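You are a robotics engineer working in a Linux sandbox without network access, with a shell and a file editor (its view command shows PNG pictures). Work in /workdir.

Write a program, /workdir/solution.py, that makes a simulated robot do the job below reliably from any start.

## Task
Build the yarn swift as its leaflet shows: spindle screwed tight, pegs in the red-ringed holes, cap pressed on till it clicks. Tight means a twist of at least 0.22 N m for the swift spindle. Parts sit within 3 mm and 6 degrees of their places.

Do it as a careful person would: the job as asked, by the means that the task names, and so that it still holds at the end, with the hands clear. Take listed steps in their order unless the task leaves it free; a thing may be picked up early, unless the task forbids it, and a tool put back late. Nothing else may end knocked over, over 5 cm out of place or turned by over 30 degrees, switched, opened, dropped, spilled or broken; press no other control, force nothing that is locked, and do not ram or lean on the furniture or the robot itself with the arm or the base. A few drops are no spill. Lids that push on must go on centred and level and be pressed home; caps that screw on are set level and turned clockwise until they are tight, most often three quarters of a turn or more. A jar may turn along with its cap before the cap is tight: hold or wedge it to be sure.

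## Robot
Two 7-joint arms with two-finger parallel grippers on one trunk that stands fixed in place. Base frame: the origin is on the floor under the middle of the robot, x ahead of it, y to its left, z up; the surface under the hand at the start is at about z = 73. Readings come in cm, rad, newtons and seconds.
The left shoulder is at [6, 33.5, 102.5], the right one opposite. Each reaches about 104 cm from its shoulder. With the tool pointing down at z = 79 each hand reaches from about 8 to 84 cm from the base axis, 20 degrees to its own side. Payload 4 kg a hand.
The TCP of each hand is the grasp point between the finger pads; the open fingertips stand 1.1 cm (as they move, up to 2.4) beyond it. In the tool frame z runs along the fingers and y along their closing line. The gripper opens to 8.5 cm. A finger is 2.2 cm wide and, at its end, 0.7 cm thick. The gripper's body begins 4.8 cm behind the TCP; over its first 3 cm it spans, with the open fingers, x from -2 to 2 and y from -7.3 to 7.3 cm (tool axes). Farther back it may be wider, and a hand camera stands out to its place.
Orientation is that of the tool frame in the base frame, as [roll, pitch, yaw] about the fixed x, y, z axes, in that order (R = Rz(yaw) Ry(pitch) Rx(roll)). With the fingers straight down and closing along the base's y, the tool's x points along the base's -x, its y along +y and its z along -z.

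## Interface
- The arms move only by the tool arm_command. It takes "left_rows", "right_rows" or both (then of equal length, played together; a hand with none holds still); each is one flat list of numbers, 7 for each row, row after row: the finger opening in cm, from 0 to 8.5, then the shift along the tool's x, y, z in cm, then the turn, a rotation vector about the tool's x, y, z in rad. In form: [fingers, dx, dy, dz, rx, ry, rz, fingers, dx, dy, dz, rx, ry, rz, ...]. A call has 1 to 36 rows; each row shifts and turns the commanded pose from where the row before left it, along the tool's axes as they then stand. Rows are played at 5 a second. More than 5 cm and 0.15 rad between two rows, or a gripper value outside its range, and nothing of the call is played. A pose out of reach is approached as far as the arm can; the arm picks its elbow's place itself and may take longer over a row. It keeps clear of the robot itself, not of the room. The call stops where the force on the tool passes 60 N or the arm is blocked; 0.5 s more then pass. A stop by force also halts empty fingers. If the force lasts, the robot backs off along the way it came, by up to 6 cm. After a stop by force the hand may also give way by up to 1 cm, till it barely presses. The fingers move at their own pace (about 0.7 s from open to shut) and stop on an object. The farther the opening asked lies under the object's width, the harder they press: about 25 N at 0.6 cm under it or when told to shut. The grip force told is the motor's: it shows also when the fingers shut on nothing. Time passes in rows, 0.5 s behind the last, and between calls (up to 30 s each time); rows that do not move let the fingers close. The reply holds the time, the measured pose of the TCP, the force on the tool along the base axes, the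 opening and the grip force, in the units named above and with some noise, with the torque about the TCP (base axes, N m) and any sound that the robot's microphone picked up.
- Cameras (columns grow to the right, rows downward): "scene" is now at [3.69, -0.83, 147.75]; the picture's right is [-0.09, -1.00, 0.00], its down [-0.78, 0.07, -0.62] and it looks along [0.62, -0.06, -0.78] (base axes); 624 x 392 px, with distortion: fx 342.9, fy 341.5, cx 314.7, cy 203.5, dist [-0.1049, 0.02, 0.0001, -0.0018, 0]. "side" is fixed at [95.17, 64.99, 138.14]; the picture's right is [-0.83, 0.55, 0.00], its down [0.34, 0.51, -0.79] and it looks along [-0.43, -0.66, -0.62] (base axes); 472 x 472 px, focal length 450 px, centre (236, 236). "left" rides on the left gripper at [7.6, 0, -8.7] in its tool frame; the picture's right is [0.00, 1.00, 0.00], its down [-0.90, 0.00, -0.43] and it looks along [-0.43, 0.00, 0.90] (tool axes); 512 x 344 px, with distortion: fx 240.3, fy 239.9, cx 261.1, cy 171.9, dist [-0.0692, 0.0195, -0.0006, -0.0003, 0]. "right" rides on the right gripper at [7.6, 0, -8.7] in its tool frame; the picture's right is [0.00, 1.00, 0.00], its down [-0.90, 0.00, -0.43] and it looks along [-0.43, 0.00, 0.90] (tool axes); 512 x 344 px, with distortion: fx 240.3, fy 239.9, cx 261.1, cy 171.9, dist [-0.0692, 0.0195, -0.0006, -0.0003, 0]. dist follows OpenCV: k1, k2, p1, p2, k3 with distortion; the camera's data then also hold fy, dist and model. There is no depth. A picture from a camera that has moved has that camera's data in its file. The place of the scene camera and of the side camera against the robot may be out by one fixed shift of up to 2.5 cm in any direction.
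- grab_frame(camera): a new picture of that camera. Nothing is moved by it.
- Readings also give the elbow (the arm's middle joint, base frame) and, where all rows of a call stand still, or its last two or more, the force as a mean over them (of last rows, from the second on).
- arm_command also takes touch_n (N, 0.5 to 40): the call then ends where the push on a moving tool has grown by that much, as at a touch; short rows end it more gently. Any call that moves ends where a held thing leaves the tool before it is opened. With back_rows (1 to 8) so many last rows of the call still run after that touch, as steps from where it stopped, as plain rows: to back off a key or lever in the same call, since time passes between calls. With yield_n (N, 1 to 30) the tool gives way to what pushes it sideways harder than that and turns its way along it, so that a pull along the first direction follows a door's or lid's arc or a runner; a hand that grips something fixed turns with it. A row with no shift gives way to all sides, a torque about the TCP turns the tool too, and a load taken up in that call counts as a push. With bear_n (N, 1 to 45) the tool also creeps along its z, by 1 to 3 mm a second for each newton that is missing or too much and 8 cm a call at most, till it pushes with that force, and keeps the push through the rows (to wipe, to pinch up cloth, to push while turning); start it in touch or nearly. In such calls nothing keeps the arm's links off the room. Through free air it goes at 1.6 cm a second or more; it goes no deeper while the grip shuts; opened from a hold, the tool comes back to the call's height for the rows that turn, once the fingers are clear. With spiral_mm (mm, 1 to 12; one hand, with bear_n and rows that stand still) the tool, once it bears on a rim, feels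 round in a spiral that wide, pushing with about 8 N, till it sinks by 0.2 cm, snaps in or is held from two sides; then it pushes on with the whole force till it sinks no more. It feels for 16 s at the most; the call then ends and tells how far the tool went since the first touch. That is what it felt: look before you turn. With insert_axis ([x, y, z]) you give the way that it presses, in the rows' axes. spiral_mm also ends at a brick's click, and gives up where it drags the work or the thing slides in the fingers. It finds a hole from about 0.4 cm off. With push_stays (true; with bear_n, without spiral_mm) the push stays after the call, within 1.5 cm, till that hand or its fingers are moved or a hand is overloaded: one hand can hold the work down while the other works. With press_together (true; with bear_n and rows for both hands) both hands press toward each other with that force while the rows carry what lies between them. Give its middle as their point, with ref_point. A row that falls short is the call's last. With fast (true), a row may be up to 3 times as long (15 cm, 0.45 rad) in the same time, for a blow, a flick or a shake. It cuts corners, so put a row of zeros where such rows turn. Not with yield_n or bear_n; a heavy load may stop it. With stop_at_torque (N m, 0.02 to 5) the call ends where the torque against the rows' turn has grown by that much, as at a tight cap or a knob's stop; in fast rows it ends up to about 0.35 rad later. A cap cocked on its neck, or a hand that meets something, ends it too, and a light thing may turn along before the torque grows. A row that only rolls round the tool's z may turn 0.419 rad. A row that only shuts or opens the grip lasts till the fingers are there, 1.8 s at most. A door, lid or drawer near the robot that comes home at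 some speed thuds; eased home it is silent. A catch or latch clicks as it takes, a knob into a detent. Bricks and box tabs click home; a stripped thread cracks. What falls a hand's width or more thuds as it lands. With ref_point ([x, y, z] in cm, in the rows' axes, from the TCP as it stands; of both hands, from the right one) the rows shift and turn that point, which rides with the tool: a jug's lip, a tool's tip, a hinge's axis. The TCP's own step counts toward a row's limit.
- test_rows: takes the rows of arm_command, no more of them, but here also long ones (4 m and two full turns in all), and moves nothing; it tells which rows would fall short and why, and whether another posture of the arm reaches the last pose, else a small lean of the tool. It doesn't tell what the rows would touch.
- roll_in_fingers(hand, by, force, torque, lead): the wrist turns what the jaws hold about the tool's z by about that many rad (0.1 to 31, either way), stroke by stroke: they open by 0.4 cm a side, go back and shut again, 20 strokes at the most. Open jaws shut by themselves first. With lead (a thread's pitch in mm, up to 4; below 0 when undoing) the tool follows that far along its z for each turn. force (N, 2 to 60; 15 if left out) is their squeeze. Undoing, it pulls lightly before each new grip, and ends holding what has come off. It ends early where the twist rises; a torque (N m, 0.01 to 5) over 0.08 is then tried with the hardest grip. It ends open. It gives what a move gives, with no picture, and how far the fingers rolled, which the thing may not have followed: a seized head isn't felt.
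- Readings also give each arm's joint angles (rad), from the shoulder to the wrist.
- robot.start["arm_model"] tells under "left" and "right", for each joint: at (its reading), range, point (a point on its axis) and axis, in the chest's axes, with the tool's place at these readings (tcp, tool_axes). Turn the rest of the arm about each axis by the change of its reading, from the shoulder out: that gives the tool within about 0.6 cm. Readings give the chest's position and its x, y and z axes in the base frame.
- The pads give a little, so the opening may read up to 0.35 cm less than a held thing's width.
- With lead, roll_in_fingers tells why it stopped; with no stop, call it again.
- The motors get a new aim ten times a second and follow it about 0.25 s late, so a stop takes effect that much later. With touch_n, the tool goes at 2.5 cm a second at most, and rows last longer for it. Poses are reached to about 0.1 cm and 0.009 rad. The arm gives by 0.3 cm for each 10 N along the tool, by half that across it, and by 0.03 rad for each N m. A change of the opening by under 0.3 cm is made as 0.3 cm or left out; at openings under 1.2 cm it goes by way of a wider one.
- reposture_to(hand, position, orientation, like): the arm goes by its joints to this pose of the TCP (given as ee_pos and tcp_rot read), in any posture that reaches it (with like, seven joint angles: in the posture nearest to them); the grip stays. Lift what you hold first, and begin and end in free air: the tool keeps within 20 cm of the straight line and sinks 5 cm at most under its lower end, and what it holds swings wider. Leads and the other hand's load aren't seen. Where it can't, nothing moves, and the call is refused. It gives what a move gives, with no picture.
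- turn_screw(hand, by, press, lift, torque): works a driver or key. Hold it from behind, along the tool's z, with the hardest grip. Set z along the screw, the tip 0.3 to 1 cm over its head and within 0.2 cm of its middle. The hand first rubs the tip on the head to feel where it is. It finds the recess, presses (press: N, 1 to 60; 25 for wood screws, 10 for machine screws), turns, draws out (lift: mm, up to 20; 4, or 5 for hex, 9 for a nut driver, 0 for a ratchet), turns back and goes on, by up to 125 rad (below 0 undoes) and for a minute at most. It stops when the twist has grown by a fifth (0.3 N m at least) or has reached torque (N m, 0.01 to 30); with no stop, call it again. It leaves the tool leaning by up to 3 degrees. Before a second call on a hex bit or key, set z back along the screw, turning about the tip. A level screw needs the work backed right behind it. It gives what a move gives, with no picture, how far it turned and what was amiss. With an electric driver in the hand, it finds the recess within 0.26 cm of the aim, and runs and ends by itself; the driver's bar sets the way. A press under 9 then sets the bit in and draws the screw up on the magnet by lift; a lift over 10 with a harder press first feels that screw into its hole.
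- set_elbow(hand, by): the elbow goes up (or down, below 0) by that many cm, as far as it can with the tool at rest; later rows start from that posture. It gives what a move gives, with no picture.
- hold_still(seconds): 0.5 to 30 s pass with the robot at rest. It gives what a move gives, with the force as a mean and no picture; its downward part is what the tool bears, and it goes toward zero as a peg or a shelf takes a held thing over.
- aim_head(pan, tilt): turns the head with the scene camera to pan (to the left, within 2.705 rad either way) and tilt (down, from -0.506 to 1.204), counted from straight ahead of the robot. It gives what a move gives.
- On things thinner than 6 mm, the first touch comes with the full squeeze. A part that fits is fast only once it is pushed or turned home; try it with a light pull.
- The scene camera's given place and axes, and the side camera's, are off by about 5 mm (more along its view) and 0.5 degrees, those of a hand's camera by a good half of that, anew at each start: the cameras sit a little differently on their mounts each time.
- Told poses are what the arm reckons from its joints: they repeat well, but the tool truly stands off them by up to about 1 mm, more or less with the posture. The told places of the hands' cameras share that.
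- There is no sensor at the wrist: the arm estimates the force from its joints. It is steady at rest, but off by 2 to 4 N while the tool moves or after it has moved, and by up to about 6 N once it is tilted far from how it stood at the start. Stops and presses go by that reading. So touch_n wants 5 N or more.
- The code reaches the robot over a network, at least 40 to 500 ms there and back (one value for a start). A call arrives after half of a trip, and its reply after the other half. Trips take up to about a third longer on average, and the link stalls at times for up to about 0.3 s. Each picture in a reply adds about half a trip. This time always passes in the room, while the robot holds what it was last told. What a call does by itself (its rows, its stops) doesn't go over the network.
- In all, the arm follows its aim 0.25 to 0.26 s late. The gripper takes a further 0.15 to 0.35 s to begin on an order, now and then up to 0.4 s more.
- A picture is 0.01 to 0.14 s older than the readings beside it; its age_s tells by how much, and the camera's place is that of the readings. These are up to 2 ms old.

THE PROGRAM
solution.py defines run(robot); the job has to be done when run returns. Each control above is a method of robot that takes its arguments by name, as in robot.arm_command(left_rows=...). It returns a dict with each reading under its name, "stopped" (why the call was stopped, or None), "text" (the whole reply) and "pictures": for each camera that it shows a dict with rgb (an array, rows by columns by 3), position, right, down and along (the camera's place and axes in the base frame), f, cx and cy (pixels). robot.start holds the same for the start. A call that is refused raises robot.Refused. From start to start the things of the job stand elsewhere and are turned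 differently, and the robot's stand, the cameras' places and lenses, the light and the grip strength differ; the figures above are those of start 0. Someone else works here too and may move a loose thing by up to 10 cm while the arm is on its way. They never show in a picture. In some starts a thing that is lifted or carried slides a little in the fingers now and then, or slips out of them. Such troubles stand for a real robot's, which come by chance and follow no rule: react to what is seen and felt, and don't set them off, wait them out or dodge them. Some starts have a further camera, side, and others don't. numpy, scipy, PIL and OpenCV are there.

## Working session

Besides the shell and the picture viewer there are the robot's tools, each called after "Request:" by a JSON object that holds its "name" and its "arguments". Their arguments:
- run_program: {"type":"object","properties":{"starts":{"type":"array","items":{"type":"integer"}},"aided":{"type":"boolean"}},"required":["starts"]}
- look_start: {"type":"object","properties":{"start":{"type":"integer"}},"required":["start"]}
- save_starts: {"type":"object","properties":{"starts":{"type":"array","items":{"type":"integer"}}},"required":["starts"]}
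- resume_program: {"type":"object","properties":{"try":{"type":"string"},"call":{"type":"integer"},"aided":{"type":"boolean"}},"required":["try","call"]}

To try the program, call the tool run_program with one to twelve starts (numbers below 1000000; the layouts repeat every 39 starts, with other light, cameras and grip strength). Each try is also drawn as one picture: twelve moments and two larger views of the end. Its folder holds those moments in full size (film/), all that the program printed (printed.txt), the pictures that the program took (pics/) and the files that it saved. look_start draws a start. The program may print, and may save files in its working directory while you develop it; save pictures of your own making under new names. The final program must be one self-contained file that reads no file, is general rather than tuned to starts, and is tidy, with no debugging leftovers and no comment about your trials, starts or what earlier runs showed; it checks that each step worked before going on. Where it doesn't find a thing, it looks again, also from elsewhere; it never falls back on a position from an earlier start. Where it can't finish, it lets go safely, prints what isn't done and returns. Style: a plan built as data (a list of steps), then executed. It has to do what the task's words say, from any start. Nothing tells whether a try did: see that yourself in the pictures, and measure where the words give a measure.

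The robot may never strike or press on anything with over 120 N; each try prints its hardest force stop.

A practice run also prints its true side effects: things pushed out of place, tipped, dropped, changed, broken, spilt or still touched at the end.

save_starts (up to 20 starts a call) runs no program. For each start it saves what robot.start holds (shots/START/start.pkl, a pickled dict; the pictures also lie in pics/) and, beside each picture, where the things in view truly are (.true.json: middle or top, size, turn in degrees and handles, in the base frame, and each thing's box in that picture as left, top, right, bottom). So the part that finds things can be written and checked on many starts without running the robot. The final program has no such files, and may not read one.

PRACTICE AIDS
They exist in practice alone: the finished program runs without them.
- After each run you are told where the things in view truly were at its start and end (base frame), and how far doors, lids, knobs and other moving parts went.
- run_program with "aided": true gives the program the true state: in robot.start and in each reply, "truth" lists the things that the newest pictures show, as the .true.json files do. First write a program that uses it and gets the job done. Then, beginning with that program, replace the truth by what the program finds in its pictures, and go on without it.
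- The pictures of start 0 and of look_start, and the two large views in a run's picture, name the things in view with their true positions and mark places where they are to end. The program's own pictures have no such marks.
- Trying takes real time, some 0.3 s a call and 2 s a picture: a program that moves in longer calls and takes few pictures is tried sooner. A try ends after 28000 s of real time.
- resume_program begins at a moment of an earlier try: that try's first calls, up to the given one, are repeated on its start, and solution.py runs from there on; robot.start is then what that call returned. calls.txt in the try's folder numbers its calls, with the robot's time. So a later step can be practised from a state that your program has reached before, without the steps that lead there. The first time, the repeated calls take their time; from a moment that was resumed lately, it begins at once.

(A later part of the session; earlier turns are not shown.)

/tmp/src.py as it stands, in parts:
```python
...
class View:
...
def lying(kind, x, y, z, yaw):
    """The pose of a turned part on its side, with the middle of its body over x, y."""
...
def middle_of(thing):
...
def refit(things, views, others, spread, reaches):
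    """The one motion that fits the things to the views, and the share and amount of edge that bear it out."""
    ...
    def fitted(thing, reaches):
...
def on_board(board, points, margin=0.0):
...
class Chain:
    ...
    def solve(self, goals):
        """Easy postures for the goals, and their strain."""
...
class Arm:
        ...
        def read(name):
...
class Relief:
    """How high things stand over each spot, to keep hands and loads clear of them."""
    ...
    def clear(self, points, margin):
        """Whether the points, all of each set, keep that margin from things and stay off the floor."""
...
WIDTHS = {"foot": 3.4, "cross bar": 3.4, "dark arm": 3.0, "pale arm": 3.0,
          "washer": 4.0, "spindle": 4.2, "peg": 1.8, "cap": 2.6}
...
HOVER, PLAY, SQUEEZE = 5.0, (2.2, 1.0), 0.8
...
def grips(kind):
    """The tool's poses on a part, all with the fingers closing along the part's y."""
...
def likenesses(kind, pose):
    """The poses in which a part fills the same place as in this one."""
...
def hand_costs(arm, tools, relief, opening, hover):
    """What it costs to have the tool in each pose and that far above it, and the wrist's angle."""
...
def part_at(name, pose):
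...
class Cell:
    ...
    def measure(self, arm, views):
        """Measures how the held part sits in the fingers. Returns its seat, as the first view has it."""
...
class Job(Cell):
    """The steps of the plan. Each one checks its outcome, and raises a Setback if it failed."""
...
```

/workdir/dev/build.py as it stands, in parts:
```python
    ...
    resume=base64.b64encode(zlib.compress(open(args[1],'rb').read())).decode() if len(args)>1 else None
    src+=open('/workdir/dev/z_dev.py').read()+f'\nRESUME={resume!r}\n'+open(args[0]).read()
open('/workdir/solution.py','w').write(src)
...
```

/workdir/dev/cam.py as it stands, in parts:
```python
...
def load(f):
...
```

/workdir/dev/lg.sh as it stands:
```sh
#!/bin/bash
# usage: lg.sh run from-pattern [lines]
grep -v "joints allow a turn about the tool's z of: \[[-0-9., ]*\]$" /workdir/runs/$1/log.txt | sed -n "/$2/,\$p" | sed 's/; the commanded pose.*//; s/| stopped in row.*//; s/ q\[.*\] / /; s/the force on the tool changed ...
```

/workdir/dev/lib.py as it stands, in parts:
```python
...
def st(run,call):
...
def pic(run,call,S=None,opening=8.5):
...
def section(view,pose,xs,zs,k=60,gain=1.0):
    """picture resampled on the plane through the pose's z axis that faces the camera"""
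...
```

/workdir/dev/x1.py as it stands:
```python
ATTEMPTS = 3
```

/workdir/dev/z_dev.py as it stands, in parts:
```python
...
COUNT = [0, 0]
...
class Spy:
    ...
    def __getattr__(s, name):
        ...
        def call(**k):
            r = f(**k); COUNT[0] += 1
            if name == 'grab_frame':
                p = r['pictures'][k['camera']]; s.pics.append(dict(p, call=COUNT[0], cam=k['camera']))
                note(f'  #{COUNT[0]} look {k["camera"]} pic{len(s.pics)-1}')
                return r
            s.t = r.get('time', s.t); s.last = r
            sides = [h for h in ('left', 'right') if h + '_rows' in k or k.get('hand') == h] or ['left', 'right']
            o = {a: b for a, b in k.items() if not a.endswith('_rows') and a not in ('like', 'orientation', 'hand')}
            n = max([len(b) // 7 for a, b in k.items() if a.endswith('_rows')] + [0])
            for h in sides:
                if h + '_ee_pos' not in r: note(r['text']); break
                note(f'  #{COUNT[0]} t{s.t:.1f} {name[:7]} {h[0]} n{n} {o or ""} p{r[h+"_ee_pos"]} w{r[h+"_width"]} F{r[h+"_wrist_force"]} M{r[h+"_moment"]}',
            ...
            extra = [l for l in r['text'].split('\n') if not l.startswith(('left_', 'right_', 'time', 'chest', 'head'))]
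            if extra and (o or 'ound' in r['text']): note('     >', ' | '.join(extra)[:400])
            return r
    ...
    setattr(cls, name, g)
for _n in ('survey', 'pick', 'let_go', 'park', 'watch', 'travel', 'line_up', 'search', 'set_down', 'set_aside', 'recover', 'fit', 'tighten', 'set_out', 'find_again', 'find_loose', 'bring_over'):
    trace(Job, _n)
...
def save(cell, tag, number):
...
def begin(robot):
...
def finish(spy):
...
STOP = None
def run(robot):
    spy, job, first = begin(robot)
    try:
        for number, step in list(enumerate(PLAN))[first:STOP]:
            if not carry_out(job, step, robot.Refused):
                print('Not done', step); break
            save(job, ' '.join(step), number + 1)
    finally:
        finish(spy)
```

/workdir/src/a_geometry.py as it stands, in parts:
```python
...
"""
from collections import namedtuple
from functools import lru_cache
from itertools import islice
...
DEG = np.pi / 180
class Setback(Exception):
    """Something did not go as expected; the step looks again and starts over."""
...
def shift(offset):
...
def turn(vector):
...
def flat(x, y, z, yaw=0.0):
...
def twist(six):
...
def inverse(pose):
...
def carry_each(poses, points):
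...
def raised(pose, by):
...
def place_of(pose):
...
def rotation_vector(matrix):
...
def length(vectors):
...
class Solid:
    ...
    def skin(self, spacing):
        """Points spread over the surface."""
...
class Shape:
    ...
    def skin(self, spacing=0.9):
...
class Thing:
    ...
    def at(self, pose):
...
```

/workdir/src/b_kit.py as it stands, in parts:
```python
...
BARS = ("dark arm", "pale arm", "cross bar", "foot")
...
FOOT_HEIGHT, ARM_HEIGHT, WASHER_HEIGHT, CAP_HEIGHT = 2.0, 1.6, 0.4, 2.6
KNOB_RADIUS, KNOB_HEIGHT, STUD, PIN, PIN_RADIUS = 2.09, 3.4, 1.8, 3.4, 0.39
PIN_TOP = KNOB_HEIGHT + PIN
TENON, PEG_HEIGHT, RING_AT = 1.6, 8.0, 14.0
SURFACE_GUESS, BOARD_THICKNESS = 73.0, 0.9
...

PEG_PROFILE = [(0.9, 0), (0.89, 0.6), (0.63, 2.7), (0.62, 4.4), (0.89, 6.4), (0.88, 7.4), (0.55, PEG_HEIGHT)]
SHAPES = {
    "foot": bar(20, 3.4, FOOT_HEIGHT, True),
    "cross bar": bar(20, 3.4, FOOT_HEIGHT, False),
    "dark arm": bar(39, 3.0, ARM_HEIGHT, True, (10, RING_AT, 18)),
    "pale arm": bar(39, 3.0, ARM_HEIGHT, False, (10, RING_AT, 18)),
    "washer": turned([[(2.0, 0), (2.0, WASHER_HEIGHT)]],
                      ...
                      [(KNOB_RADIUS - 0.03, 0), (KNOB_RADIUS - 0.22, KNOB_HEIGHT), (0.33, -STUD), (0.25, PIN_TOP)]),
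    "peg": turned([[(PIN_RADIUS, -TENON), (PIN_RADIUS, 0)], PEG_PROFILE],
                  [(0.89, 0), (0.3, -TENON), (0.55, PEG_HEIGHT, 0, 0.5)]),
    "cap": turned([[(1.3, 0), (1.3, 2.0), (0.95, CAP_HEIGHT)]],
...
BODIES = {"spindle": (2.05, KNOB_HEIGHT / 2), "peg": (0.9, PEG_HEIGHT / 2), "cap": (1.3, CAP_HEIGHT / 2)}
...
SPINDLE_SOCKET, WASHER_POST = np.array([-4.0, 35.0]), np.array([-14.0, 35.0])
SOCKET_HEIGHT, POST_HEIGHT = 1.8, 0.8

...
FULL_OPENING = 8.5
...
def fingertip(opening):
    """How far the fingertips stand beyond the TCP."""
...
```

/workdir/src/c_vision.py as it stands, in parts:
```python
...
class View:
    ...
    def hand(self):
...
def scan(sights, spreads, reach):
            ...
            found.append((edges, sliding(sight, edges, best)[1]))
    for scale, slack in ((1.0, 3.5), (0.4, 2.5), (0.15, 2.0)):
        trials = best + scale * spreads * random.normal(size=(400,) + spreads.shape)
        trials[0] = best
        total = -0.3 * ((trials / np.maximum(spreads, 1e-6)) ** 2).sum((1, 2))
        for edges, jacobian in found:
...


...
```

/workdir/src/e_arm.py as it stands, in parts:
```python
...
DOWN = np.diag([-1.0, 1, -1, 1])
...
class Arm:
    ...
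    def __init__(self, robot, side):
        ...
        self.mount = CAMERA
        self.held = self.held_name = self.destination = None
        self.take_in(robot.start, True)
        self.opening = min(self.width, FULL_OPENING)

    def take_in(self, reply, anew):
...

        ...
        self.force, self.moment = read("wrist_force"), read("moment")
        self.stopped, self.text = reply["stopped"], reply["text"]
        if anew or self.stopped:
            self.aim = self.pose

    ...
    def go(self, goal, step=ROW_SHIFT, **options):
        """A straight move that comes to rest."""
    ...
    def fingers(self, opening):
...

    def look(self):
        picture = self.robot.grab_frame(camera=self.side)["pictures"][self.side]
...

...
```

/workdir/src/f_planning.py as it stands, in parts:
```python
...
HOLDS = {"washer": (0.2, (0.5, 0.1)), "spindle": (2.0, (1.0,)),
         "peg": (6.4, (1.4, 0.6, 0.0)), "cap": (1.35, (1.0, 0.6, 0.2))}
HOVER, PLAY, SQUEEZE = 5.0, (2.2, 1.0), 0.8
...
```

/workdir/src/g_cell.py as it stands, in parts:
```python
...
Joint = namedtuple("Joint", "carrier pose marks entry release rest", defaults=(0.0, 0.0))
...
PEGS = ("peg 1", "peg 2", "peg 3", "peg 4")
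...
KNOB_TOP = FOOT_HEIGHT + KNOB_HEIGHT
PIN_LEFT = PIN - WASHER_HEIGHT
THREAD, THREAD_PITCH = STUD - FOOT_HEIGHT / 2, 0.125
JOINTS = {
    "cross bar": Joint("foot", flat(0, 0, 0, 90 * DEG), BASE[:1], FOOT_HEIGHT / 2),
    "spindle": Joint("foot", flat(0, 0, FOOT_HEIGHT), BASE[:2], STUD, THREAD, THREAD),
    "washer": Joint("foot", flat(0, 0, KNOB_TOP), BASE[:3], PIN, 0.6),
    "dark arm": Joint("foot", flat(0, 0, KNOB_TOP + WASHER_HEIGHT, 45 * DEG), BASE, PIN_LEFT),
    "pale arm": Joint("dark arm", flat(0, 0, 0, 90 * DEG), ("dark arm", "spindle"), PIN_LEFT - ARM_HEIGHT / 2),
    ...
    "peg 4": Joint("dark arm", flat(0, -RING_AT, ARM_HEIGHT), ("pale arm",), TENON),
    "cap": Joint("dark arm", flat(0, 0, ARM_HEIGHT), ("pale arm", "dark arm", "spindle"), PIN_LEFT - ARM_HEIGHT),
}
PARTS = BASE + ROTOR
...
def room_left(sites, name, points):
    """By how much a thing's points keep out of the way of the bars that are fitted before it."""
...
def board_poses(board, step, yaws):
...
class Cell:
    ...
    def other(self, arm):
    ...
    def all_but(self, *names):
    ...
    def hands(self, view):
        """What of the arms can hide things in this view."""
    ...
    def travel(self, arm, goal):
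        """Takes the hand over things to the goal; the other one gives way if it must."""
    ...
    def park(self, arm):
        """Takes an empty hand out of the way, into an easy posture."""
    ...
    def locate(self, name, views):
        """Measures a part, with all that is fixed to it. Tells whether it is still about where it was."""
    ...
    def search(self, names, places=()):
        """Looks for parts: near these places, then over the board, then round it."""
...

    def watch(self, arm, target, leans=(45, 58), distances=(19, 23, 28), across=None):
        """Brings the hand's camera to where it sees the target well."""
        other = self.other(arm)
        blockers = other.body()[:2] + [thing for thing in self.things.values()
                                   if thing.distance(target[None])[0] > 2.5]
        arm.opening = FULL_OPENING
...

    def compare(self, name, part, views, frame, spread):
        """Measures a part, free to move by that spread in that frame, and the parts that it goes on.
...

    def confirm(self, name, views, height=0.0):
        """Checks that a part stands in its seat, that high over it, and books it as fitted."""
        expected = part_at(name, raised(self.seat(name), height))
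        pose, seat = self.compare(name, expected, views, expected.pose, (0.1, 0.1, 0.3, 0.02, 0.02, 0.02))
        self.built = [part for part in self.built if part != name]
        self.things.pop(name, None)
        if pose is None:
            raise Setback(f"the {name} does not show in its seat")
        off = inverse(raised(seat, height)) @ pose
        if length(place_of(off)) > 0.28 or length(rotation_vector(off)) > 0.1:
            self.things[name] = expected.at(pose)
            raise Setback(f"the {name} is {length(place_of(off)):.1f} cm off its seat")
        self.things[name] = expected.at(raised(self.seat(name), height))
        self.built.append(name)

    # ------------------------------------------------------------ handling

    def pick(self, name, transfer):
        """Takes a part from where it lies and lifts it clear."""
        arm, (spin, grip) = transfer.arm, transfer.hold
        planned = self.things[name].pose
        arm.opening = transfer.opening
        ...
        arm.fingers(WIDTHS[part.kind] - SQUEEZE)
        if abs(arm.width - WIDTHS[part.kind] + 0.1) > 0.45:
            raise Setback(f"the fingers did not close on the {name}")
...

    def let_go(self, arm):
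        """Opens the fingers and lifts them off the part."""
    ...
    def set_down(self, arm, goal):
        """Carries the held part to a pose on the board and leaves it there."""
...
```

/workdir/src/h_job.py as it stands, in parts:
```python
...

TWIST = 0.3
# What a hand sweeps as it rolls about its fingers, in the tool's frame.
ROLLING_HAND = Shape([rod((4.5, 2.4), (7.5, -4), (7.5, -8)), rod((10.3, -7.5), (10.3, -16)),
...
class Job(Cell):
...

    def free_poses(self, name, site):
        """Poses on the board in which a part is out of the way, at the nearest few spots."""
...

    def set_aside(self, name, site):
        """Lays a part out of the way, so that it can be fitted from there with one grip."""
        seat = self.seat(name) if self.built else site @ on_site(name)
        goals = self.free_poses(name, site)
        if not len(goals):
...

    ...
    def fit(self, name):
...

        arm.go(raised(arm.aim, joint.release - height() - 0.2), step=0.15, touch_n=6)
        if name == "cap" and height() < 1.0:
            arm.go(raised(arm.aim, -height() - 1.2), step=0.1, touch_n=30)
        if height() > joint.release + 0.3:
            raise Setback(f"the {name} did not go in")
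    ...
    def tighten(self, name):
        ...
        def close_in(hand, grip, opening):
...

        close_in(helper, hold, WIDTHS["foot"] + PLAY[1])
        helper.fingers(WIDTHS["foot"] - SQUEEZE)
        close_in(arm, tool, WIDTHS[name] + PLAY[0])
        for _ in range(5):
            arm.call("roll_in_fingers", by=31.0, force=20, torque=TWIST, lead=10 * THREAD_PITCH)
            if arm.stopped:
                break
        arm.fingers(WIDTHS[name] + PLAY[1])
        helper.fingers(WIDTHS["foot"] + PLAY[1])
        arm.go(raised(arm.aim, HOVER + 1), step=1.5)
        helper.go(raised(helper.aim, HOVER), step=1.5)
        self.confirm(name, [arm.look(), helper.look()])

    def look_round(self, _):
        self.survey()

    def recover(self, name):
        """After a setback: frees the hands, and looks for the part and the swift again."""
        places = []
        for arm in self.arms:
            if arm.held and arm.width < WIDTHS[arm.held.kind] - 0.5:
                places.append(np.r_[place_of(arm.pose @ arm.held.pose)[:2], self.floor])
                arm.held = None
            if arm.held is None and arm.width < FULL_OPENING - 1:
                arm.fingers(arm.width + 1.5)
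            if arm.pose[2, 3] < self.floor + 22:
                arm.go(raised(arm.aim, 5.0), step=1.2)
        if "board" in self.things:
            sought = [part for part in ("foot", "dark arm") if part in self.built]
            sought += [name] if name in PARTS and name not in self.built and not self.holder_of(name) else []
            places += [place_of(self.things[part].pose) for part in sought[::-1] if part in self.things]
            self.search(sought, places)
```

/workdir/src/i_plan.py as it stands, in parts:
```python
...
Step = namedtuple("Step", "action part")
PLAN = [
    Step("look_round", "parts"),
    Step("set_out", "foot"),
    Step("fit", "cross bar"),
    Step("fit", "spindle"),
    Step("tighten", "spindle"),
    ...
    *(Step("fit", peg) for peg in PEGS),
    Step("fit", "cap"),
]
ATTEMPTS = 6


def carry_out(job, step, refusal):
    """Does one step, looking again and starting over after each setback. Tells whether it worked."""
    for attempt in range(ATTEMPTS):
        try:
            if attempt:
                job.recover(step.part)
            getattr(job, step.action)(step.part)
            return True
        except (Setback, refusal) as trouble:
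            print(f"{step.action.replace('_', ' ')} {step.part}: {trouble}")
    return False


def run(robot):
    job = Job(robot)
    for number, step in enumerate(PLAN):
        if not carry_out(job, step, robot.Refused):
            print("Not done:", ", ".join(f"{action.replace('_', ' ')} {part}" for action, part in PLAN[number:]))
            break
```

View /tmp/m.png

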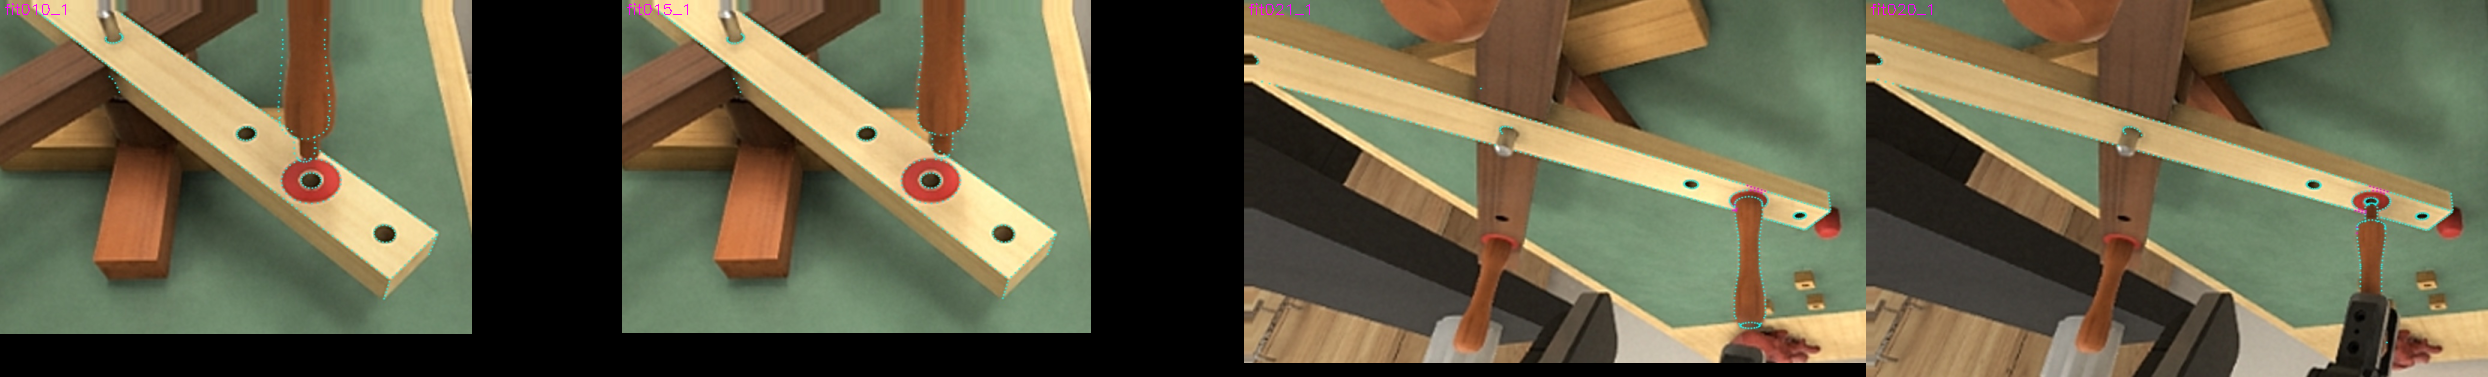

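```bash
cd /workdir && grep -n "fit15\|fit16\|fit17" -B3 runs/011_start1/log.txt | grep look; cat > /tmp/a.py <<'E'
exec(open('/workdir/dev/lib.py').read())
S=st('011_start1',228)
P=S['things']['peg 3'][1]
ims=[]
for call in (218,222,228):
    try: v=pic('011_start1',call,S)
    except Exception as e: print(call,e); continue
    ims.append(section(v,P,(-2,2),(-1,5),k=70,gain=1.3))
cv2.imwrite('/tmp/m.png',np.hstack(ims))
E
python3 /tmp/a.py
```

```text
162-  #214 look right pic22
163-  #215 look left pic23
170-  #219 look right pic24
171-  #220 look left pic25
183-  #227 look right pic26
184-  #228 look left pic27
218 list index out of range
222 list index out of range
```

View /tmp/m.png

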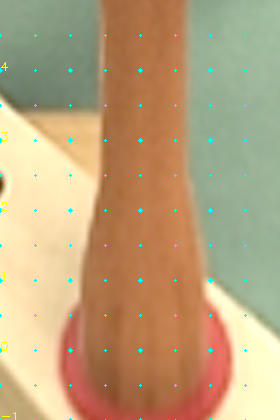

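```bash
cd /workdir && cat > /tmp/a.py <<'E'
exec(open('/workdir/dev/lib.py').read())
S=st('011_start1',247)
P=S['things']['peg 4'][1]
ims=[]
for call in (242,247,241,246):
    v=pic('011_start1',call,S)
    e=place_of(v.camera)-place_of(P); print(call, e, np.degrees(np.arctan2(e[2],np.hypot(*e[:2]))))
    ims.append(section(v,P,(-2,2),(-1.5,5),k=80,gain=1.3))
cv2.imwrite('/tmp/m.png',np.hstack(ims))
E
python3 /tmp/a.py; python3 - <<'E'
import json,glob
for f in glob.glob('/workdir/shots/1/pics/*.true.json')[:1]:
    for t in json.load(open(f))['things']:
        if 'peg' in t['name'] or 'cap' in t['name']: print(t)
E
```

```text
242 [ 6.212 22.898 15.242] 32.71857245883532
247 [ 6.212 22.898 15.242] 32.718545164124926
241 [-9.856 -0.288 16.822] 59.62373544510377
246 [-9.896 -0.308 19.702] 63.31964710271485
{'name': 'skein peg', 'centre': [57.0, -28.0, 78.9], 'size': [1.8, 1.8, 9.6], 'yaw': -88.0, 'tilt': 0, 'foot_top_z': [74.1, 83.7], 'box': [111, 184, 125, 213]}
{'name': 'skein peg', 'centre': [57.3, -37.0, 78.9], 'size': [1.8, 1.8, 9.6], 'yaw': -88.0, 'tilt': 0, 'foot_top_z': [74.1, 83.7], 'box': [95, 167, 108, 195]}
{'name': 'skein peg', 'centre': [65.0, -27.8, 78.9], 'size': [1.8, 1.8, 9.6], 'yaw': -88.0, 'tilt': 0, 'foot_top_z': [74.1, 83.7], 'box': [80, 198, 96, 227]}
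{'name': 'skein peg', 'centre': [65.3, -36.8, 78.9], 'size': [1.8, 1.8, 9.6], 'yaw': -88.0, 'tilt': 0, 'foot_top_z': [74.1, 83.7], 'box': [64, 179, 80, 208]}
{'name': 'red spindle cap', 'centre': [69.7, -12.5, 75.2], 'size': [2.6, 2.6, 2.6], 'yaw': -104.0, 'tilt': 0, 'foot_top_z': [73.9, 76.5], 'box': [95, 267, 109, 282]}
```

View /tmp/m.png

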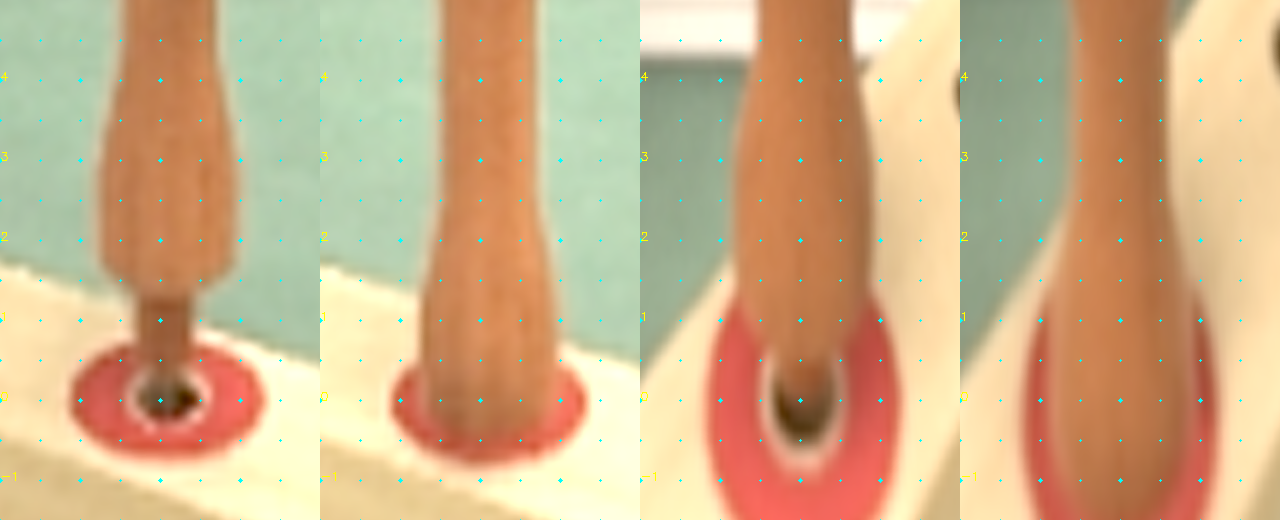

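```bash
cd /workdir && cp -r src /tmp/src_bak_2250 && dev/lg.sh 010_start1 "^tighten" 40 | cut -c1-330; grep -n "roll_in" -A1 runs/010_start1/log.txt | cut -c1-600
```

```text
tighten spindle
  #64 t125.8 l n36  p[55.36, 22.58, 85.5] w4.45 F[2.2, -0.4, -1.3] M[-0.08, 0.15, -0.14] 
  #65 t127.2 l n3  p[55.36, 22.56, 81.51] w4.45 F[1.8, 0.4, -1.5] M[-0.13, 0.12, -0.12]  
locate foot 
     fit1 locate [-0.032 -0.081 -0.032  0.     0.    -0.002] foot:100/123 cros:67/92 spin:84/135
  #67 t129.1 l n2  p[55.34, 22.47, 80.52] w4.45 F[1.1, 1.0, -1.5] M[-0.21, 0.07, -0.02]  
  #68 t131.9 l n10 {'touch_n': 8} p[55.34, 22.47, 76.58] w4.45 F[1.3, 1.5, -1.7] M[-0.45, -0.03, -0.2] 
  #69 t133.9 l n1  p[55.46, 22.45, 76.62] w3.39 F[1.0, 0.9, -1.9] M[-0.43, -0.07, -0.19]  
  #70 t136.9 r n10  p[55.7, 12.47, 84.38] w6.44 F[0.3, 0.0, -0.3] M[0.07, 0.03, 0.0] 
locate foot 
     fit2 locate [ 0.085  0.068 -0.038 -0.     0.    -0.002] foot:80/102 cros:58/73 spin:49/113
  #72 t138.7 r n2  p[55.7, 12.53, 83.4] w6.44 F[-0.4, -0.5, -0.4] M[0.09, -0.02, 0.04]  
  #73 t141.6 r n10 {'touch_n': 8} p[55.73, 12.53, 79.35] w6.44 F[-0.3, -0.7, 1.1] M[0.24, -0.07, -0.06] 
  #74 t207.7 roll_in r n0 {'by': 31.0, 'force': 20, 'torque': 0.3, 'lead': 1.25} p[55.73, 12.65, 79.25] w6.24 F[-0.7, -1.8, -0.9] M[0.35, -0.09, 0.07]  
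     > fingers rolled: 15.708 | strokes: 6
  #76 t269.8 roll_in r n0 {'by': 31.0, 'force': 20, 'torque': 0.3, 'lead': 1.25} p[55.7, 12.59, 79.12] w6.12 F[-0.6, -0.4, 1.0] M[0.13, -0.19, 0.01]  
     > fingers rolled: 12.741 | strokes: 5
  #78 t326.9 roll_in r n0 {'by': 31.0, 'force': 20, 'torque': 0.3, 'lead': 1.25} p[55.7, 12.63, 79.09] w6.16 F[-0.9, -1.6, -0.4] M[0.29, -0.08, -0.05]  the twist at the wrist rose to the torque asked for
     > fingers rolled: 8.988 | strokes: 5 | stopped: the twist at the wrist rose to the torque asked for
  #80 t328.8 r n1  p[55.69, 12.63, 79.09] w5.26 F[-1.0, -1.6, -0.4] M[0.29, -0.09, -0.07]  
  #81 t330.2 l n1  p[55.44, 22.45, 76.62] w4.41 F[0.5, 0.0, -2.1] M[-0.09, -0.02, 0.07]  
  #82 t332.3 r n6  p[55.67, 12.56, 85.13] w5.26 F[-1.1, 0.0, 0.0] M[0.0, -0.27, -0.1]  
  #83 t334.1 l n5  p[55.33, 22.49, 81.53] w4.41 F[2.2, 0.3, -1.5] M[-0.1, 0.06, -0.2]  
compare spindle    
     fit3 compare [0.107 0.079 0.028 0.004 0.01  0.001] [ 0.168  0.055  0.     0.    -0.     0.   ] [0.126 0.085 0.003 0.001 0.002 0.002] spin:51/108 foot:50/106 cros:80/91 spin:83/132 foot:94/106 cros:51/57
=== tighten spindle at call 85
      board      [65.48 -2.77 73.83]  1.6
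      dark arm   [40.86 18.62 73.83]  91.5
      pale arm   [ 42.06 -25.42  73.83]  91.6
      peg 1      [ 57.13 -28.04  75.63]  6.6
      peg 2      [ 57.38 -37.04  75.63]  5.2
      peg 3      [ 65.15 -27.84  75.63]  5.3
      peg 4      [ 65.37 -36.82  75.63]  7.7
      washer     [50.51 31.88 74.63]  1.2
      cap        [ 69.8  -12.46  73.83]  -7.6
      foot       [55.84 12.64 73.83]  1.2
      cross bar  [55.84 12.64 73.83]  91.2
      spindle    [55.84 12.64 75.83]  1.2
fit washer
pick washer [left cost 0.2 open 6.2]
20:  #74 t207.7 roll_in r n0 {'by': 31.0, 'force': 20, 'torque': 0.3, 'lead': 1.25} p[55.73, 12.65, 79.25] w6.24 F[-0.7, -1.8, -0.9] M[0.35, -0.09, 0.07]  
21-     > fingers rolled: 15.708 | strokes: 6
--
23:  #76 t269.8 roll_in r n0 {'by': 31.0, 'force': 20, 'torque': 0.3, 'lead': 1.25} p[55.7, 12.59, 79.12] w6.12 F[-0.6, -0.4, 1.0] M[0.13, -0.19, 0.01]  
24-     > fingers rolled: 12.741 | strokes: 5
--
26:  #78 t326.9 roll_in r n0 {'by': 31.0, 'force': 20, 'torque': 0.3, 'lead': 1.25} p[55.7, 12.63, 79.09] w6.16 F[-0.9, -1.6, -0.4] M[0.29, -0.08, -0.05]  the twist at the wrist rose to the torque asked for
27-     > fingers rolled: 8.988 | strokes: 5 | stopped: the twist at the wrist rose to the torque asked for
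```

```bash
cd /workdir && python3 - <<'E'
import re
def sub(f,a,b,n=1):
    s=open(f).read(); assert s.count(a)>=1,(f,a); assert n==0 or s.count(a)==n,(f,a,s.count(a)); open(f,'w').write(s.replace(a,b))
B='src/b_kit.py'
sub(B,"TENON, PEG_HEIGHT, RING_AT = 1.6, 8.0, 14.0","TENON, TENON_RADIUS, PEG_HEIGHT, RING_AT = 1.4, 0.36, 8.2, 14.0")
sub(B,"[(0.9, 0), (0.89, 0.6), (0.63, 2.7), (0.62, 4.4), (0.89, 6.4), (0.88, 7.4), (0.55, PEG_HEIGHT)]","[(0.88, 0), (0.89, 0.8), (0.63, 2.9), (0.62, 4.6), (0.89, 6.6), (0.88, 7.6), (0.55, PEG_HEIGHT)]")
sub(B,"[[(PIN_RADIUS, -TENON), (PIN_RADIUS, 0)], PEG_PROFILE],\n                  [(0.89, 0),","[[(TENON_RADIUS, -TENON), (TENON_RADIUS, 0)], PEG_PROFILE],\n                  [(0.87, 0),")
sub(B,"SOCKET_HEIGHT, POST_HEIGHT = 1.8, 0.8","SOCKET_HEIGHT, POST_HEIGHT = 1.6, 0.8")
sub('src/f_planning.py','"peg": (6.4,','"peg": (6.6,')
C='src/c_vision.py'
sub(C,'''    for scale, slack in ((1.0, 3.5), (0.4, 2.5), (0.15, 2.0)):
        trials = best + scale * spreads * random.normal(size=(400,) + spreads.shape)
        trials[0] = best
''','''    singly = [(np.eye(len(spreads))[n, :, None], 2.0) for n in reversed(range(len(spreads)))]
    for scale, slack in [(1.0, 3.5), (0.4, 2.5)] + singly + [(0.15, 2.0)]:
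        trials = best + scale * spreads * random.normal(size=(400,) + spreads.shape)
        trials[0] = best
''')
E
cat > /tmp/a.py <<'E'
exec(open('/workdir/dev/lib.py').read())
class R: pass
def job_from(run,call):
    S=st(run,call); r=R(); r.start=pickle.load(open('/workdir/shots/1/start.pkl','rb')); r.start['arm_model']=S['model']; r.start.setdefault('stopped',None); r.start.setdefault('text','')
    cell=Job(r); cell.things={n:Thing(k,SHAPES[k],p) for n,(k,p) in S['things'].items()}; cell.built=S['built']; cell.floor=S['floor']
    for a,d in zip(cell.arms,S['arms']):
        a.mount,a.aim,a.opening=d['mount'],d['aim'],d['opening']; a.pose=a.aim; a.joints=a.chain.solve([a.aim])[0][0]
    return cell,S
E
cat /tmp/a.py | tail -n +2 >> dev/lib.py
grep -n "fit10 " -B6 runs/011_start1/log.txt | cut -c1-200; grep -n "pick peg 3" runs/011_start1/log.txt
```

```text
121-  #197 t574.6 arm_com r n19  p[45.86, 22.35, 91.66] w1.76 F[-1.5, -2.4, 0.2] M[0.44, -0.31, 0.01] q[0.8, 1.2, -0.9, 0.5, 0.8, 1.6, 2.3] 
122-watch left 
123-  #198 t577.4 arm_com l n9  p[45.33, 33.69, 83.32] w8.5 F[3.6, 1.5, -2.0] M[-0.46, 0.16, -0.45] q[-0.9, 0.9, -0.6, 1.8, -0.4, 1.0, 2.3] 
124-  #199 look right pic15
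125-  #200 look left pic16
126-compare peg 3    
127:     fit10 compare [-0.058 -0.005  0.052  0.002 -0.005  0.   ] [ 0.012 -0.063  0.005  0.001 -0.     0.   ] [ 0.114 -0.088  0.028 -0.    -0.    -0.   ] peg:48/79 pale:434/501 peg:9/61 pale:291/307
106:pick peg 3 [right cost 0.0 open 4.0]
```

```bash
cd /workdir && cat > /tmp/a.py <<'E'
exec(open('/workdir/dev/lib.py').read())
rng=np.random.default_rng(1)
for trial in range(12):
    job,S=job_from('011_start1',189)
    L,Rr=job.arms
    v=[pic('011_start1',199,S,1.76),pic('011_start1',200,S)]
    v[0].mount=Rr.mount; v[1].mount=L.mount
    Rr.pose=v[0].tool; Rr.width=1.76; L.pose=v[1].tool; L.width=8.5
    for n in list(job.things):
        if n.startswith('peg') and n in job.built: job.things[n].pose=job.things[n].pose
    job.things.pop('peg 3')
    true=raised(job.seat('peg 3'),1.4+1.4)
    g=inverse(v[0].tool)@true
    d=rng.normal(size=6)*np.array([0.3,0.02,0.3,0.004,0.05,0.004])*(trial>0)
    Rr.held=part_at('peg 3',shift(Z*1.5)@twist(d)@shift(-Z*1.5)@g); Rr.held_name='peg 3'
    t=time.time()
    try:
        seat=job.measure(Rr,v); print(d[[0,2,4]], (place_of(v[0].tool@Rr.held.pose)-place_of(seat)).round(2),(v[0].tool@Rr.held.pose)[:3,2].round(3), round(time.time()-t,2))
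    except Setback as e: print(d[[0,2,4]],e)
E
python3 /tmp/a.py
```

```text
[0. 0. 0.] [ 0.05 -0.04  2.75] [0.005 0.012 1.   ] 0.3
[-0.161  0.109  0.001] [ 0.06 -0.05  2.74] [0.006 0.013 1.   ] 0.27
[-0.221 -0.145  0.002] [ 0.06 -0.05  2.75] [0.007 0.013 1.   ] 0.28
[-0.235  0.002  0.065] [ 0.05 -0.05  2.74] [0.012 0.013 1.   ] 0.27
[-0.813 -0.052  0.011] [ 0.06 -0.05  2.75] [0.019 0.011 1.   ] 0.27
[ 0.635 -0.113  0.032] [ 0.06 -0.05  2.74] [0.003 0.013 1.   ] 0.26
[-0.154  0.05  -0.061] [ 0.06 -0.05  2.75] [0.007 0.01  1.   ] 0.27
[-0.022 -0.029  0.002] [ 0.06 -0.05  2.75] [0.007 0.012 1.   ] 0.27
[0.178 0.096 0.037] [ 0.05 -0.04  2.75] [0.005 0.011 1.   ] 0.26
[ 0.264  0.274 -0.062] [ 0.06 -0.04  2.75] [0.002 0.01  1.   ] 0.26
[ 0.016 -0.295  0.01 ] [ 0.05 -0.04  2.76] [0.007 0.01  1.   ] 0.29
[ 0.071 -0.495  0.061] [ 0.05 -0.04  2.75] [0.005 0.013 1.   ] 0.27
```

```bash
cd /workdir && cat > dev/ed.py <<'E'
def sub(f,a,b,n=1):
    f='/workdir/src/'+f if '/' not in f else f
    s=open(f).read(); assert s.count(a)>=1,(f,a); assert n==0 or s.count(a)==n,(f,a,s.count(a)); open(f,'w').write(s.replace(a,b))
def between(f,a,b,new):
    """replace from the start of a up to (not including) b"""
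    f='/workdir/src/'+f if '/' not in f else f
    s=open(f).read(); assert s.count(a)==1,(f,a,s.count(a)); i=s.index(a); j=s.index(b,i+len(a)) if b else len(s); open(f,'w').write(s[:i]+new+s[j:])
E
python3 - <<'E'
exec(open('/workdir/dev/ed.py').read())
sub('e_arm.py','''        self.held = self.held_name = self.destination = None
''','''        self.held = self.held_name = self.destination = None
        self.heard_click = False
''')
sub('e_arm.py','''        self.stopped, self.text = reply["stopped"], reply["text"]
''','''        self.stopped = reply["stopped"]
        self.heard_click |= bool(re.search("heard:.*(snap|click)", reply["text"]))
''')
sub('a_geometry.py','''from collections import namedtuple
''','''import re
from collections import Counter, namedtuple
''')
G='g_cell.py'
sub(G,'''    "cap": Joint("dark arm", flat(0, 0, ARM_HEIGHT), ("pale arm", "dark arm", "spindle"), PIN_LEFT - ARM_HEIGHT),''',
'''    "cap": Joint("dark arm", flat(0, 0, CAP_AT), ("pale arm", "dark arm", "spindle"), PIN_LEFT - CAP_AT),''')
sub(G,'''PIN_LEFT = PIN - WASHER_HEIGHT
''','''PIN_LEFT, CAP_AT = PIN - WASHER_HEIGHT, ARM_HEIGHT + 0.2
''')
between(G,'    def confirm(self','    # ------------------------------------------------------------ handling','''    def confirm(self, name, views, height=0.0):
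        """Checks that a part is in its seat, about that high over it, and books it as fitted.

        Returns how high it stands.
        """
        expected = part_at(name, raised(self.seat(name), height))
        pose, seat = self.compare(name, expected, views, expected.pose, (0.1, 0.1, 0.3, 0.02, 0.02, 0.02))
        self.built = [part for part in self.built if part != name]
        self.things.pop(name, None)
        if pose is None:
            raise Setback(f"the {name} does not show in its seat")
        height = np.clip(pose[2, 3] - seat[2, 3], 0, JOINTS[name].rest)
        off = inverse(raised(seat, height)) @ pose
        if length(place_of(off)) > 0.28 or length(rotation_vector(off)) > 0.1:
            self.things[name] = expected.at(pose)
            raise Setback(f"the {name} is {length(place_of(off)):.1f} cm off its seat")
        self.things[name] = expected.at(raised(self.seat(name), height))
        self.built.append(name)
        return height

''')
sub(G,'leans=(45, 58), distances=(19, 23, 28)','leans=(32, 45, 58), distances=(19, 23, 28, 33)')
sub(G,'''[thing for thing in self.things.values()
                                   if thing''','''[thing for thing in self.things.values()
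                                       if thing''')
H='h_job.py'
sub(H,'TWIST = 0.3\n','TWIST, PUSHES = 0.3, (28, 40)\n')
sub(H,'''        arm.go(raised(arm.aim, joint.release - height() - 0.2), step=0.15, touch_n=6)
        if name == "cap" and height() < 1.0:
            arm.go(raised(arm.aim, -height() - 1.2), step=0.1, touch_n=30)
''','''        for hand in self.arms:
            hand.heard_click = False
        arm.go(raised(arm.aim, joint.release - height() - 0.2), step=0.15, touch_n=6)
''')
between(H,'        close_in(helper, hold,','    def look_round','''        close_in(helper, hold, WIDTHS["foot"] + PLAY[1])
        helper.fingers(WIDTHS["foot"] - SQUEEZE)
        if not helper.grips(WIDTHS["foot"]):
            raise Setback("the fingers did not close on the base")
        close_in(arm, tool, WIDTHS[name] + PLAY[0])
        for _ in range(5):
            arm.call("roll_in_fingers", by=31.0, force=20, torque=TWIST, lead=10 * THREAD_PITCH)
            if arm.stopped:
                break
        tight = "torque asked" in (arm.stopped or "")
        arm.fingers(WIDTHS[name] + PLAY[1])
        helper.fingers(WIDTHS["foot"] + PLAY[1])
        arm.go(raised(arm.aim, HOVER + 1), step=1.5)
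        helper.go(raised(helper.aim, HOVER), step=1.5)
        if self.confirm(name, [arm.look(), helper.look()]) > 0.25 or not tight:
            raise Setback(f"the {name} is not tight yet")

    def press(self, name):
        """Pushes the cap home with shut fingertips, till it clicks."""
        if any(arm.heard_click for arm in self.arms):
            return
        tops = likenesses(name, raised(self.seat(name), CAP_HEIGHT))
        tools = np.vstack([tops @ turn(Y * tilt * DEG) @ DOWN @ shift(-Z * fingertip(0)) for tilt in (0, -12, 12)])
        plans = []
        for arm in self.arms:
            costs, wrists = hand_costs(arm, tools, self.relief(name), 0, HOVER)
            costs += 0.15 * np.abs(wrists - arm.joints[6]) + 0.05 * length(place_of(arm.pose - tops[0]))
            plans.append((costs.min(), arm, tools[costs.argmin()]))
        cost, arm, tool = min(plans, key=lambda plan: plan[0])
        if not np.isfinite(cost):
            raise Setback(f"no hand can get at the {name}")
        self.travel(arm, raised(tool, 3.0))
        arm.fingers(0)
        arm.go(raised(tool, 0.6), step=0.6)
        for push in PUSHES:
            arm.go(raised(tool, -2.0), step=0.1, touch_n=push)
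            arm.go(raised(tool, 0.6), step=0.6)
            if arm.heard_click:
                break
        arm.go(raised(tool, HOVER), step=1.2)
        arm.fingers(FULL_OPENING)
        self.confirm(name, [arm.look(), self.other(arm).look()])
        if not arm.heard_click:
            raise Setback(f"the {name} did not click")

    def inspect(self, _):
        """Looks at the whole swift from both sides, to see that nothing has come out of it."""
        hub = place_of(self.seat("cap"))
        views = [arm.look() for arm in self.arms if self.watch(arm, hub, (25, 38), (36, 42))]
        if not (views and self.locate("foot", views) and self.locate("dark arm", views)):
            raise Setback("the swift is not where it was")
        for name in (*PEGS, "cap"):
            others = self.all_but(name) + self.hands(views[-1])
            _, share, amount = refit([self.things[name]], views, others, (0.1,) * 3 + (0.01,) * 3, (4, 3, 2))
            if share < 0.25 and amount > 5 * share:
                self.built.remove(name)
                del self.things[name]
                raise Setback(f"the {name} does not show in its seat")

    def stand_clear(self, _):
        for arm in self.arms:
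            self.park(arm)

    def put_down(self, arm):
        """Leaves the held part on a free spot of the board."""
        part = arm.held.at(arm.pose @ arm.held.pose)
        goals = self.free_poses(arm.held_name, part, self.things["foot"].pose if self.built else None, True)
        goals = np.array([likenesses(part.kind, goal) for goal in goals]).reshape(-1, 4, 4)
        costs, _ = hand_costs(arm, goals @ inverse(arm.held.pose), self.relief(), WIDTHS[part.kind] + PLAY[1], 2.0)
        if not np.isfinite(costs).any():
            raise Setback(f"there is no room to lay the {arm.held_name} down")
        self.set_down(arm, goals[costs.argmin()])

    def give_up(self, arm):
        """Empties the hand, if need be right below where it is, and takes it away."""
        try:
            if arm.held:
                self.put_down(arm)
        except Setback:
            arm.go(raised(arm.aim, self.floor - arm.aim[2, 3]), step=0.4, touch_n=6)
            self.let_go(arm)
        self.park(arm)

''')
between(H,'    def free_poses','    def set_aside','''    def free_poses(self, name, part, site, any_way_up=False):
        """Poses on the board in which a part is out of the way, at the nearest few spots."""
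        board, yaws = self.things["board"], np.arange(0, 180 if name in BARS else 360, 30)
        rests = [lying(part.kind, 0, 0, 0, 0)] if part.kind in BODIES else []
        if any_way_up or part.kind not in ("peg", "spindle"):
            rests.append(shift(-Z * part.shape.low[2]))
        poses = np.vstack([board_poses(board, 3.0, yaws) @ rest for rest in rests])
        points = carry_each(poses, part.shape.skin(1.6))
        relief = Relief(self.all_but(name), self.floor - 1)
        fit = on_board(board, points, -1.0 if name in BARS else 3.0).all(1)
        fit &= relief.clear(points * [1, 1, 0] + Z * (self.floor + 1.2), 2.2)
        poses, points = poses[fit], points[fit]
        if site is not None:
            poses = poses[[room_left(site[None], name, some)[0] > 1 for some in points]]
        middles = carry_each(poses, ((part.shape.low + part.shape.high) / 2)[None])[:, 0]
        far = length(middles - middle_of(part)) + np.maximum(middles[:, 0] - 62, 0)
        return poses[np.argsort(far)[:48]]

''')
sub(H,'goals = self.free_poses(name, site)','goals = self.free_poses(name, self.things[name], site)')
sub('e_arm.py','''    def look(self):''','''    def grips(self, width):
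        """Whether the fingers stand as they do on a thing that wide."""
        return abs(self.width - width + 0.1) < 0.45

    def look(self):''')
sub(G,'if abs(arm.width - WIDTHS[part.kind] + 0.1) > 0.45:','if not arm.grips(WIDTHS[part.kind]):')
between('i_plan.py','''    Step("fit", "cap"),''',None,'''    Step("fit", "cap"),
    Step("press", "cap"),
    Step("inspect", "swift"),
    Step("stand_clear", "hands"),
]
ATTEMPTS = 6


def in_words(step):
    return f"{step.part} ({step.action.replace('_', ' ')})"


def carry_out(job, steps, refusal, done=()):
    """Works through the steps, looking again after each setback. Returns those that are left."""
    setbacks, shaken = Counter(), False
    while True:
        done = [step for step in done if step.part in job.built or step.part not in PARTS]
        left = [step for step in steps if step not in done]
        if not left or setbacks[left[0]] == ATTEMPTS:
            return left
        step = left[0]
        try:
            if shaken:
                job.recover(step.part)
                shaken = False
            else:
                getattr(job, step.action)(step.part)
                done.append(step)
        except (Setback, refusal) as trouble:
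            print(f"{in_words(step)}: {trouble}")
            setbacks[step] += 1
            shaken = True


def run(robot):
    job = Job(robot)
    left = carry_out(job, PLAN, robot.Refused)
    if left:
        print("Not done:", ", ".join(map(in_words, left)))
        for arm in job.arms:
            with suppress(Setback, robot.Refused):
                job.give_up(arm)
''')
sub('a_geometry.py','from functools','from contextlib import suppress\nfrom functools')
Zd='/workdir/dev/z_dev.py'
between(Zd,'def run(robot):',None,'''def run(robot):
    spy, job, first = begin(robot)
    for action in {s.action for s in PLAN}:
        def wrapped(part, action=action, f=getattr(job, action)):
            f(part); save(job, f'{action} {part}', PLAN.index(Step(action, part)) + 1)
        setattr(job, action, wrapped)
    try:
        left = carry_out(job, PLAN[:STOP], robot.Refused, PLAN[:first])
        if left:
            print('Not done', left[0]); save(job, 'gave up', PLAN.index(left[0]))
            for arm in job.arms:
                with suppress(Setback, robot.Refused): job.give_up(arm)
    finally:
        finish(spy); print('sim time', spy.t, 'calls', COUNT[0])
''')
sub(Zd,"'find_loose', 'bring_over')","'find_loose', 'bring_over', 'press', 'inspect', 'put_down', 'give_up')")
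sub(Zd,"if extra and (o or 'ound' in r['text'])","if extra and (o or 'heard' in r['text'])")
E
echo "ATTEMPTS = 4" > dev/x1.py; python3 dev/build.py dev/x1.py runs/011_start1/state_247.pkl; grep -n "" runs/011_start1/calls.txt | sed -n 244,252p
```

```text
1973 lines
244:244 646.9 s arm_command
245:245 649.0 s arm_command
246:246 649.3 s grab_frame
247:247 649.8 s grab_frame
248:248 655.4 s arm_command
249:249 655.7 s grab_frame
250:250 657.1 s arm_command
251:251 660.0 s arm_command
252:252 662.1 s arm_command
```

Request:
{"name": "resume_program", "arguments": {"try": "011_start1", "call": 247}}

```text
start 1: the program ran to its end; ended at 715 s after 32 calls; force stops 0; side effects: none; picture: runs/012_start1/film.png
truly, at the start (base frame, cm): swift foot middle [58.0, 9.1, 74.9], turned 73.0 degrees; short cross bar middle [57.2, 22.0, 74.9], turned 2.0 degrees; white nylon washer middle [50.5, 31.8, 74.9], turned -88.0 degrees; dark swift arm middle [40.8, 18.6, 74.7], turned -88.0 degrees; pale swift arm middle [42.0, -25.4, 74.7], turned -88.0 degrees; skein peg middle [57.0, -28.0, 78.9], turned -88.0 degrees; skein peg middle [57.3, -37.0, 78.9], turned -88.0 degrees; skein peg middle [65.0, -27.8, 78.9], turned -88.0 degrees; skein peg middle [65.3, -36.8, 78.9], turned -88.0 degrees; swift spindle middle [57.2, 32.8, 76.1], turned 146.0 degrees; red spindle cap middle [69.7, -12.5, 75.2], turned -104.0 degrees; green work board middle [65.4, -2.8, 74.4], turned -88.0 degrees; yarn swift leaflet middle [84.4, -2.3, 87.2], turned -88.0 degrees; red jumper middle [52.5, -62.4, 75.3], its own corners (two of the hem, then the upper outer ends) [[49.4, -56.2, 73.3], [61.4, -71.1, 73.3], [52.9, -69.6, 76.5], [49.7, -60.5, 73.1]], the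 middle of its top edge [58.8, -62.4, 73.4], 18% lying open
truly, at the end (base frame, cm): swift foot middle [55.6, 12.6, 74.9], turned 0.0 degrees; short cross bar middle [55.6, 12.6, 74.9], turned 91.0 degrees; dark swift arm middle [55.6, 12.6, 80.5], turned -134.0 degrees; pale swift arm middle [55.6, 12.7, 80.5], turned -44.0 degrees; skein peg middle [65.3, 22.8, 84.7], turned -40.0 degrees; skein peg middle [46.0, 2.5, 84.7], turned -39.0 degrees; skein peg middle [45.6, 22.4, 84.7], turned -47.0 degrees; skein peg middle [65.7, 2.9, 84.7], turned -65.0 degrees; swift spindle middle [55.6, 12.6, 78.4], turned 15.0 degrees; red spindle cap middle [55.6, 12.6, 82.8], turned -80.0 degrees; red jumper middle [52.5, -62.4, 75.3], its own corners (two of the hem, then the upper outer ends) [[49.4, -56.2, 73.3], [61.4, -71.1, 73.3], [52.9, -69.6, 76.5], [49.7, -60.5, 73.1]], the middle of its top edge [58.8, -62.4, 73.4], 18% lying open
sim time 714.8 calls 279
```

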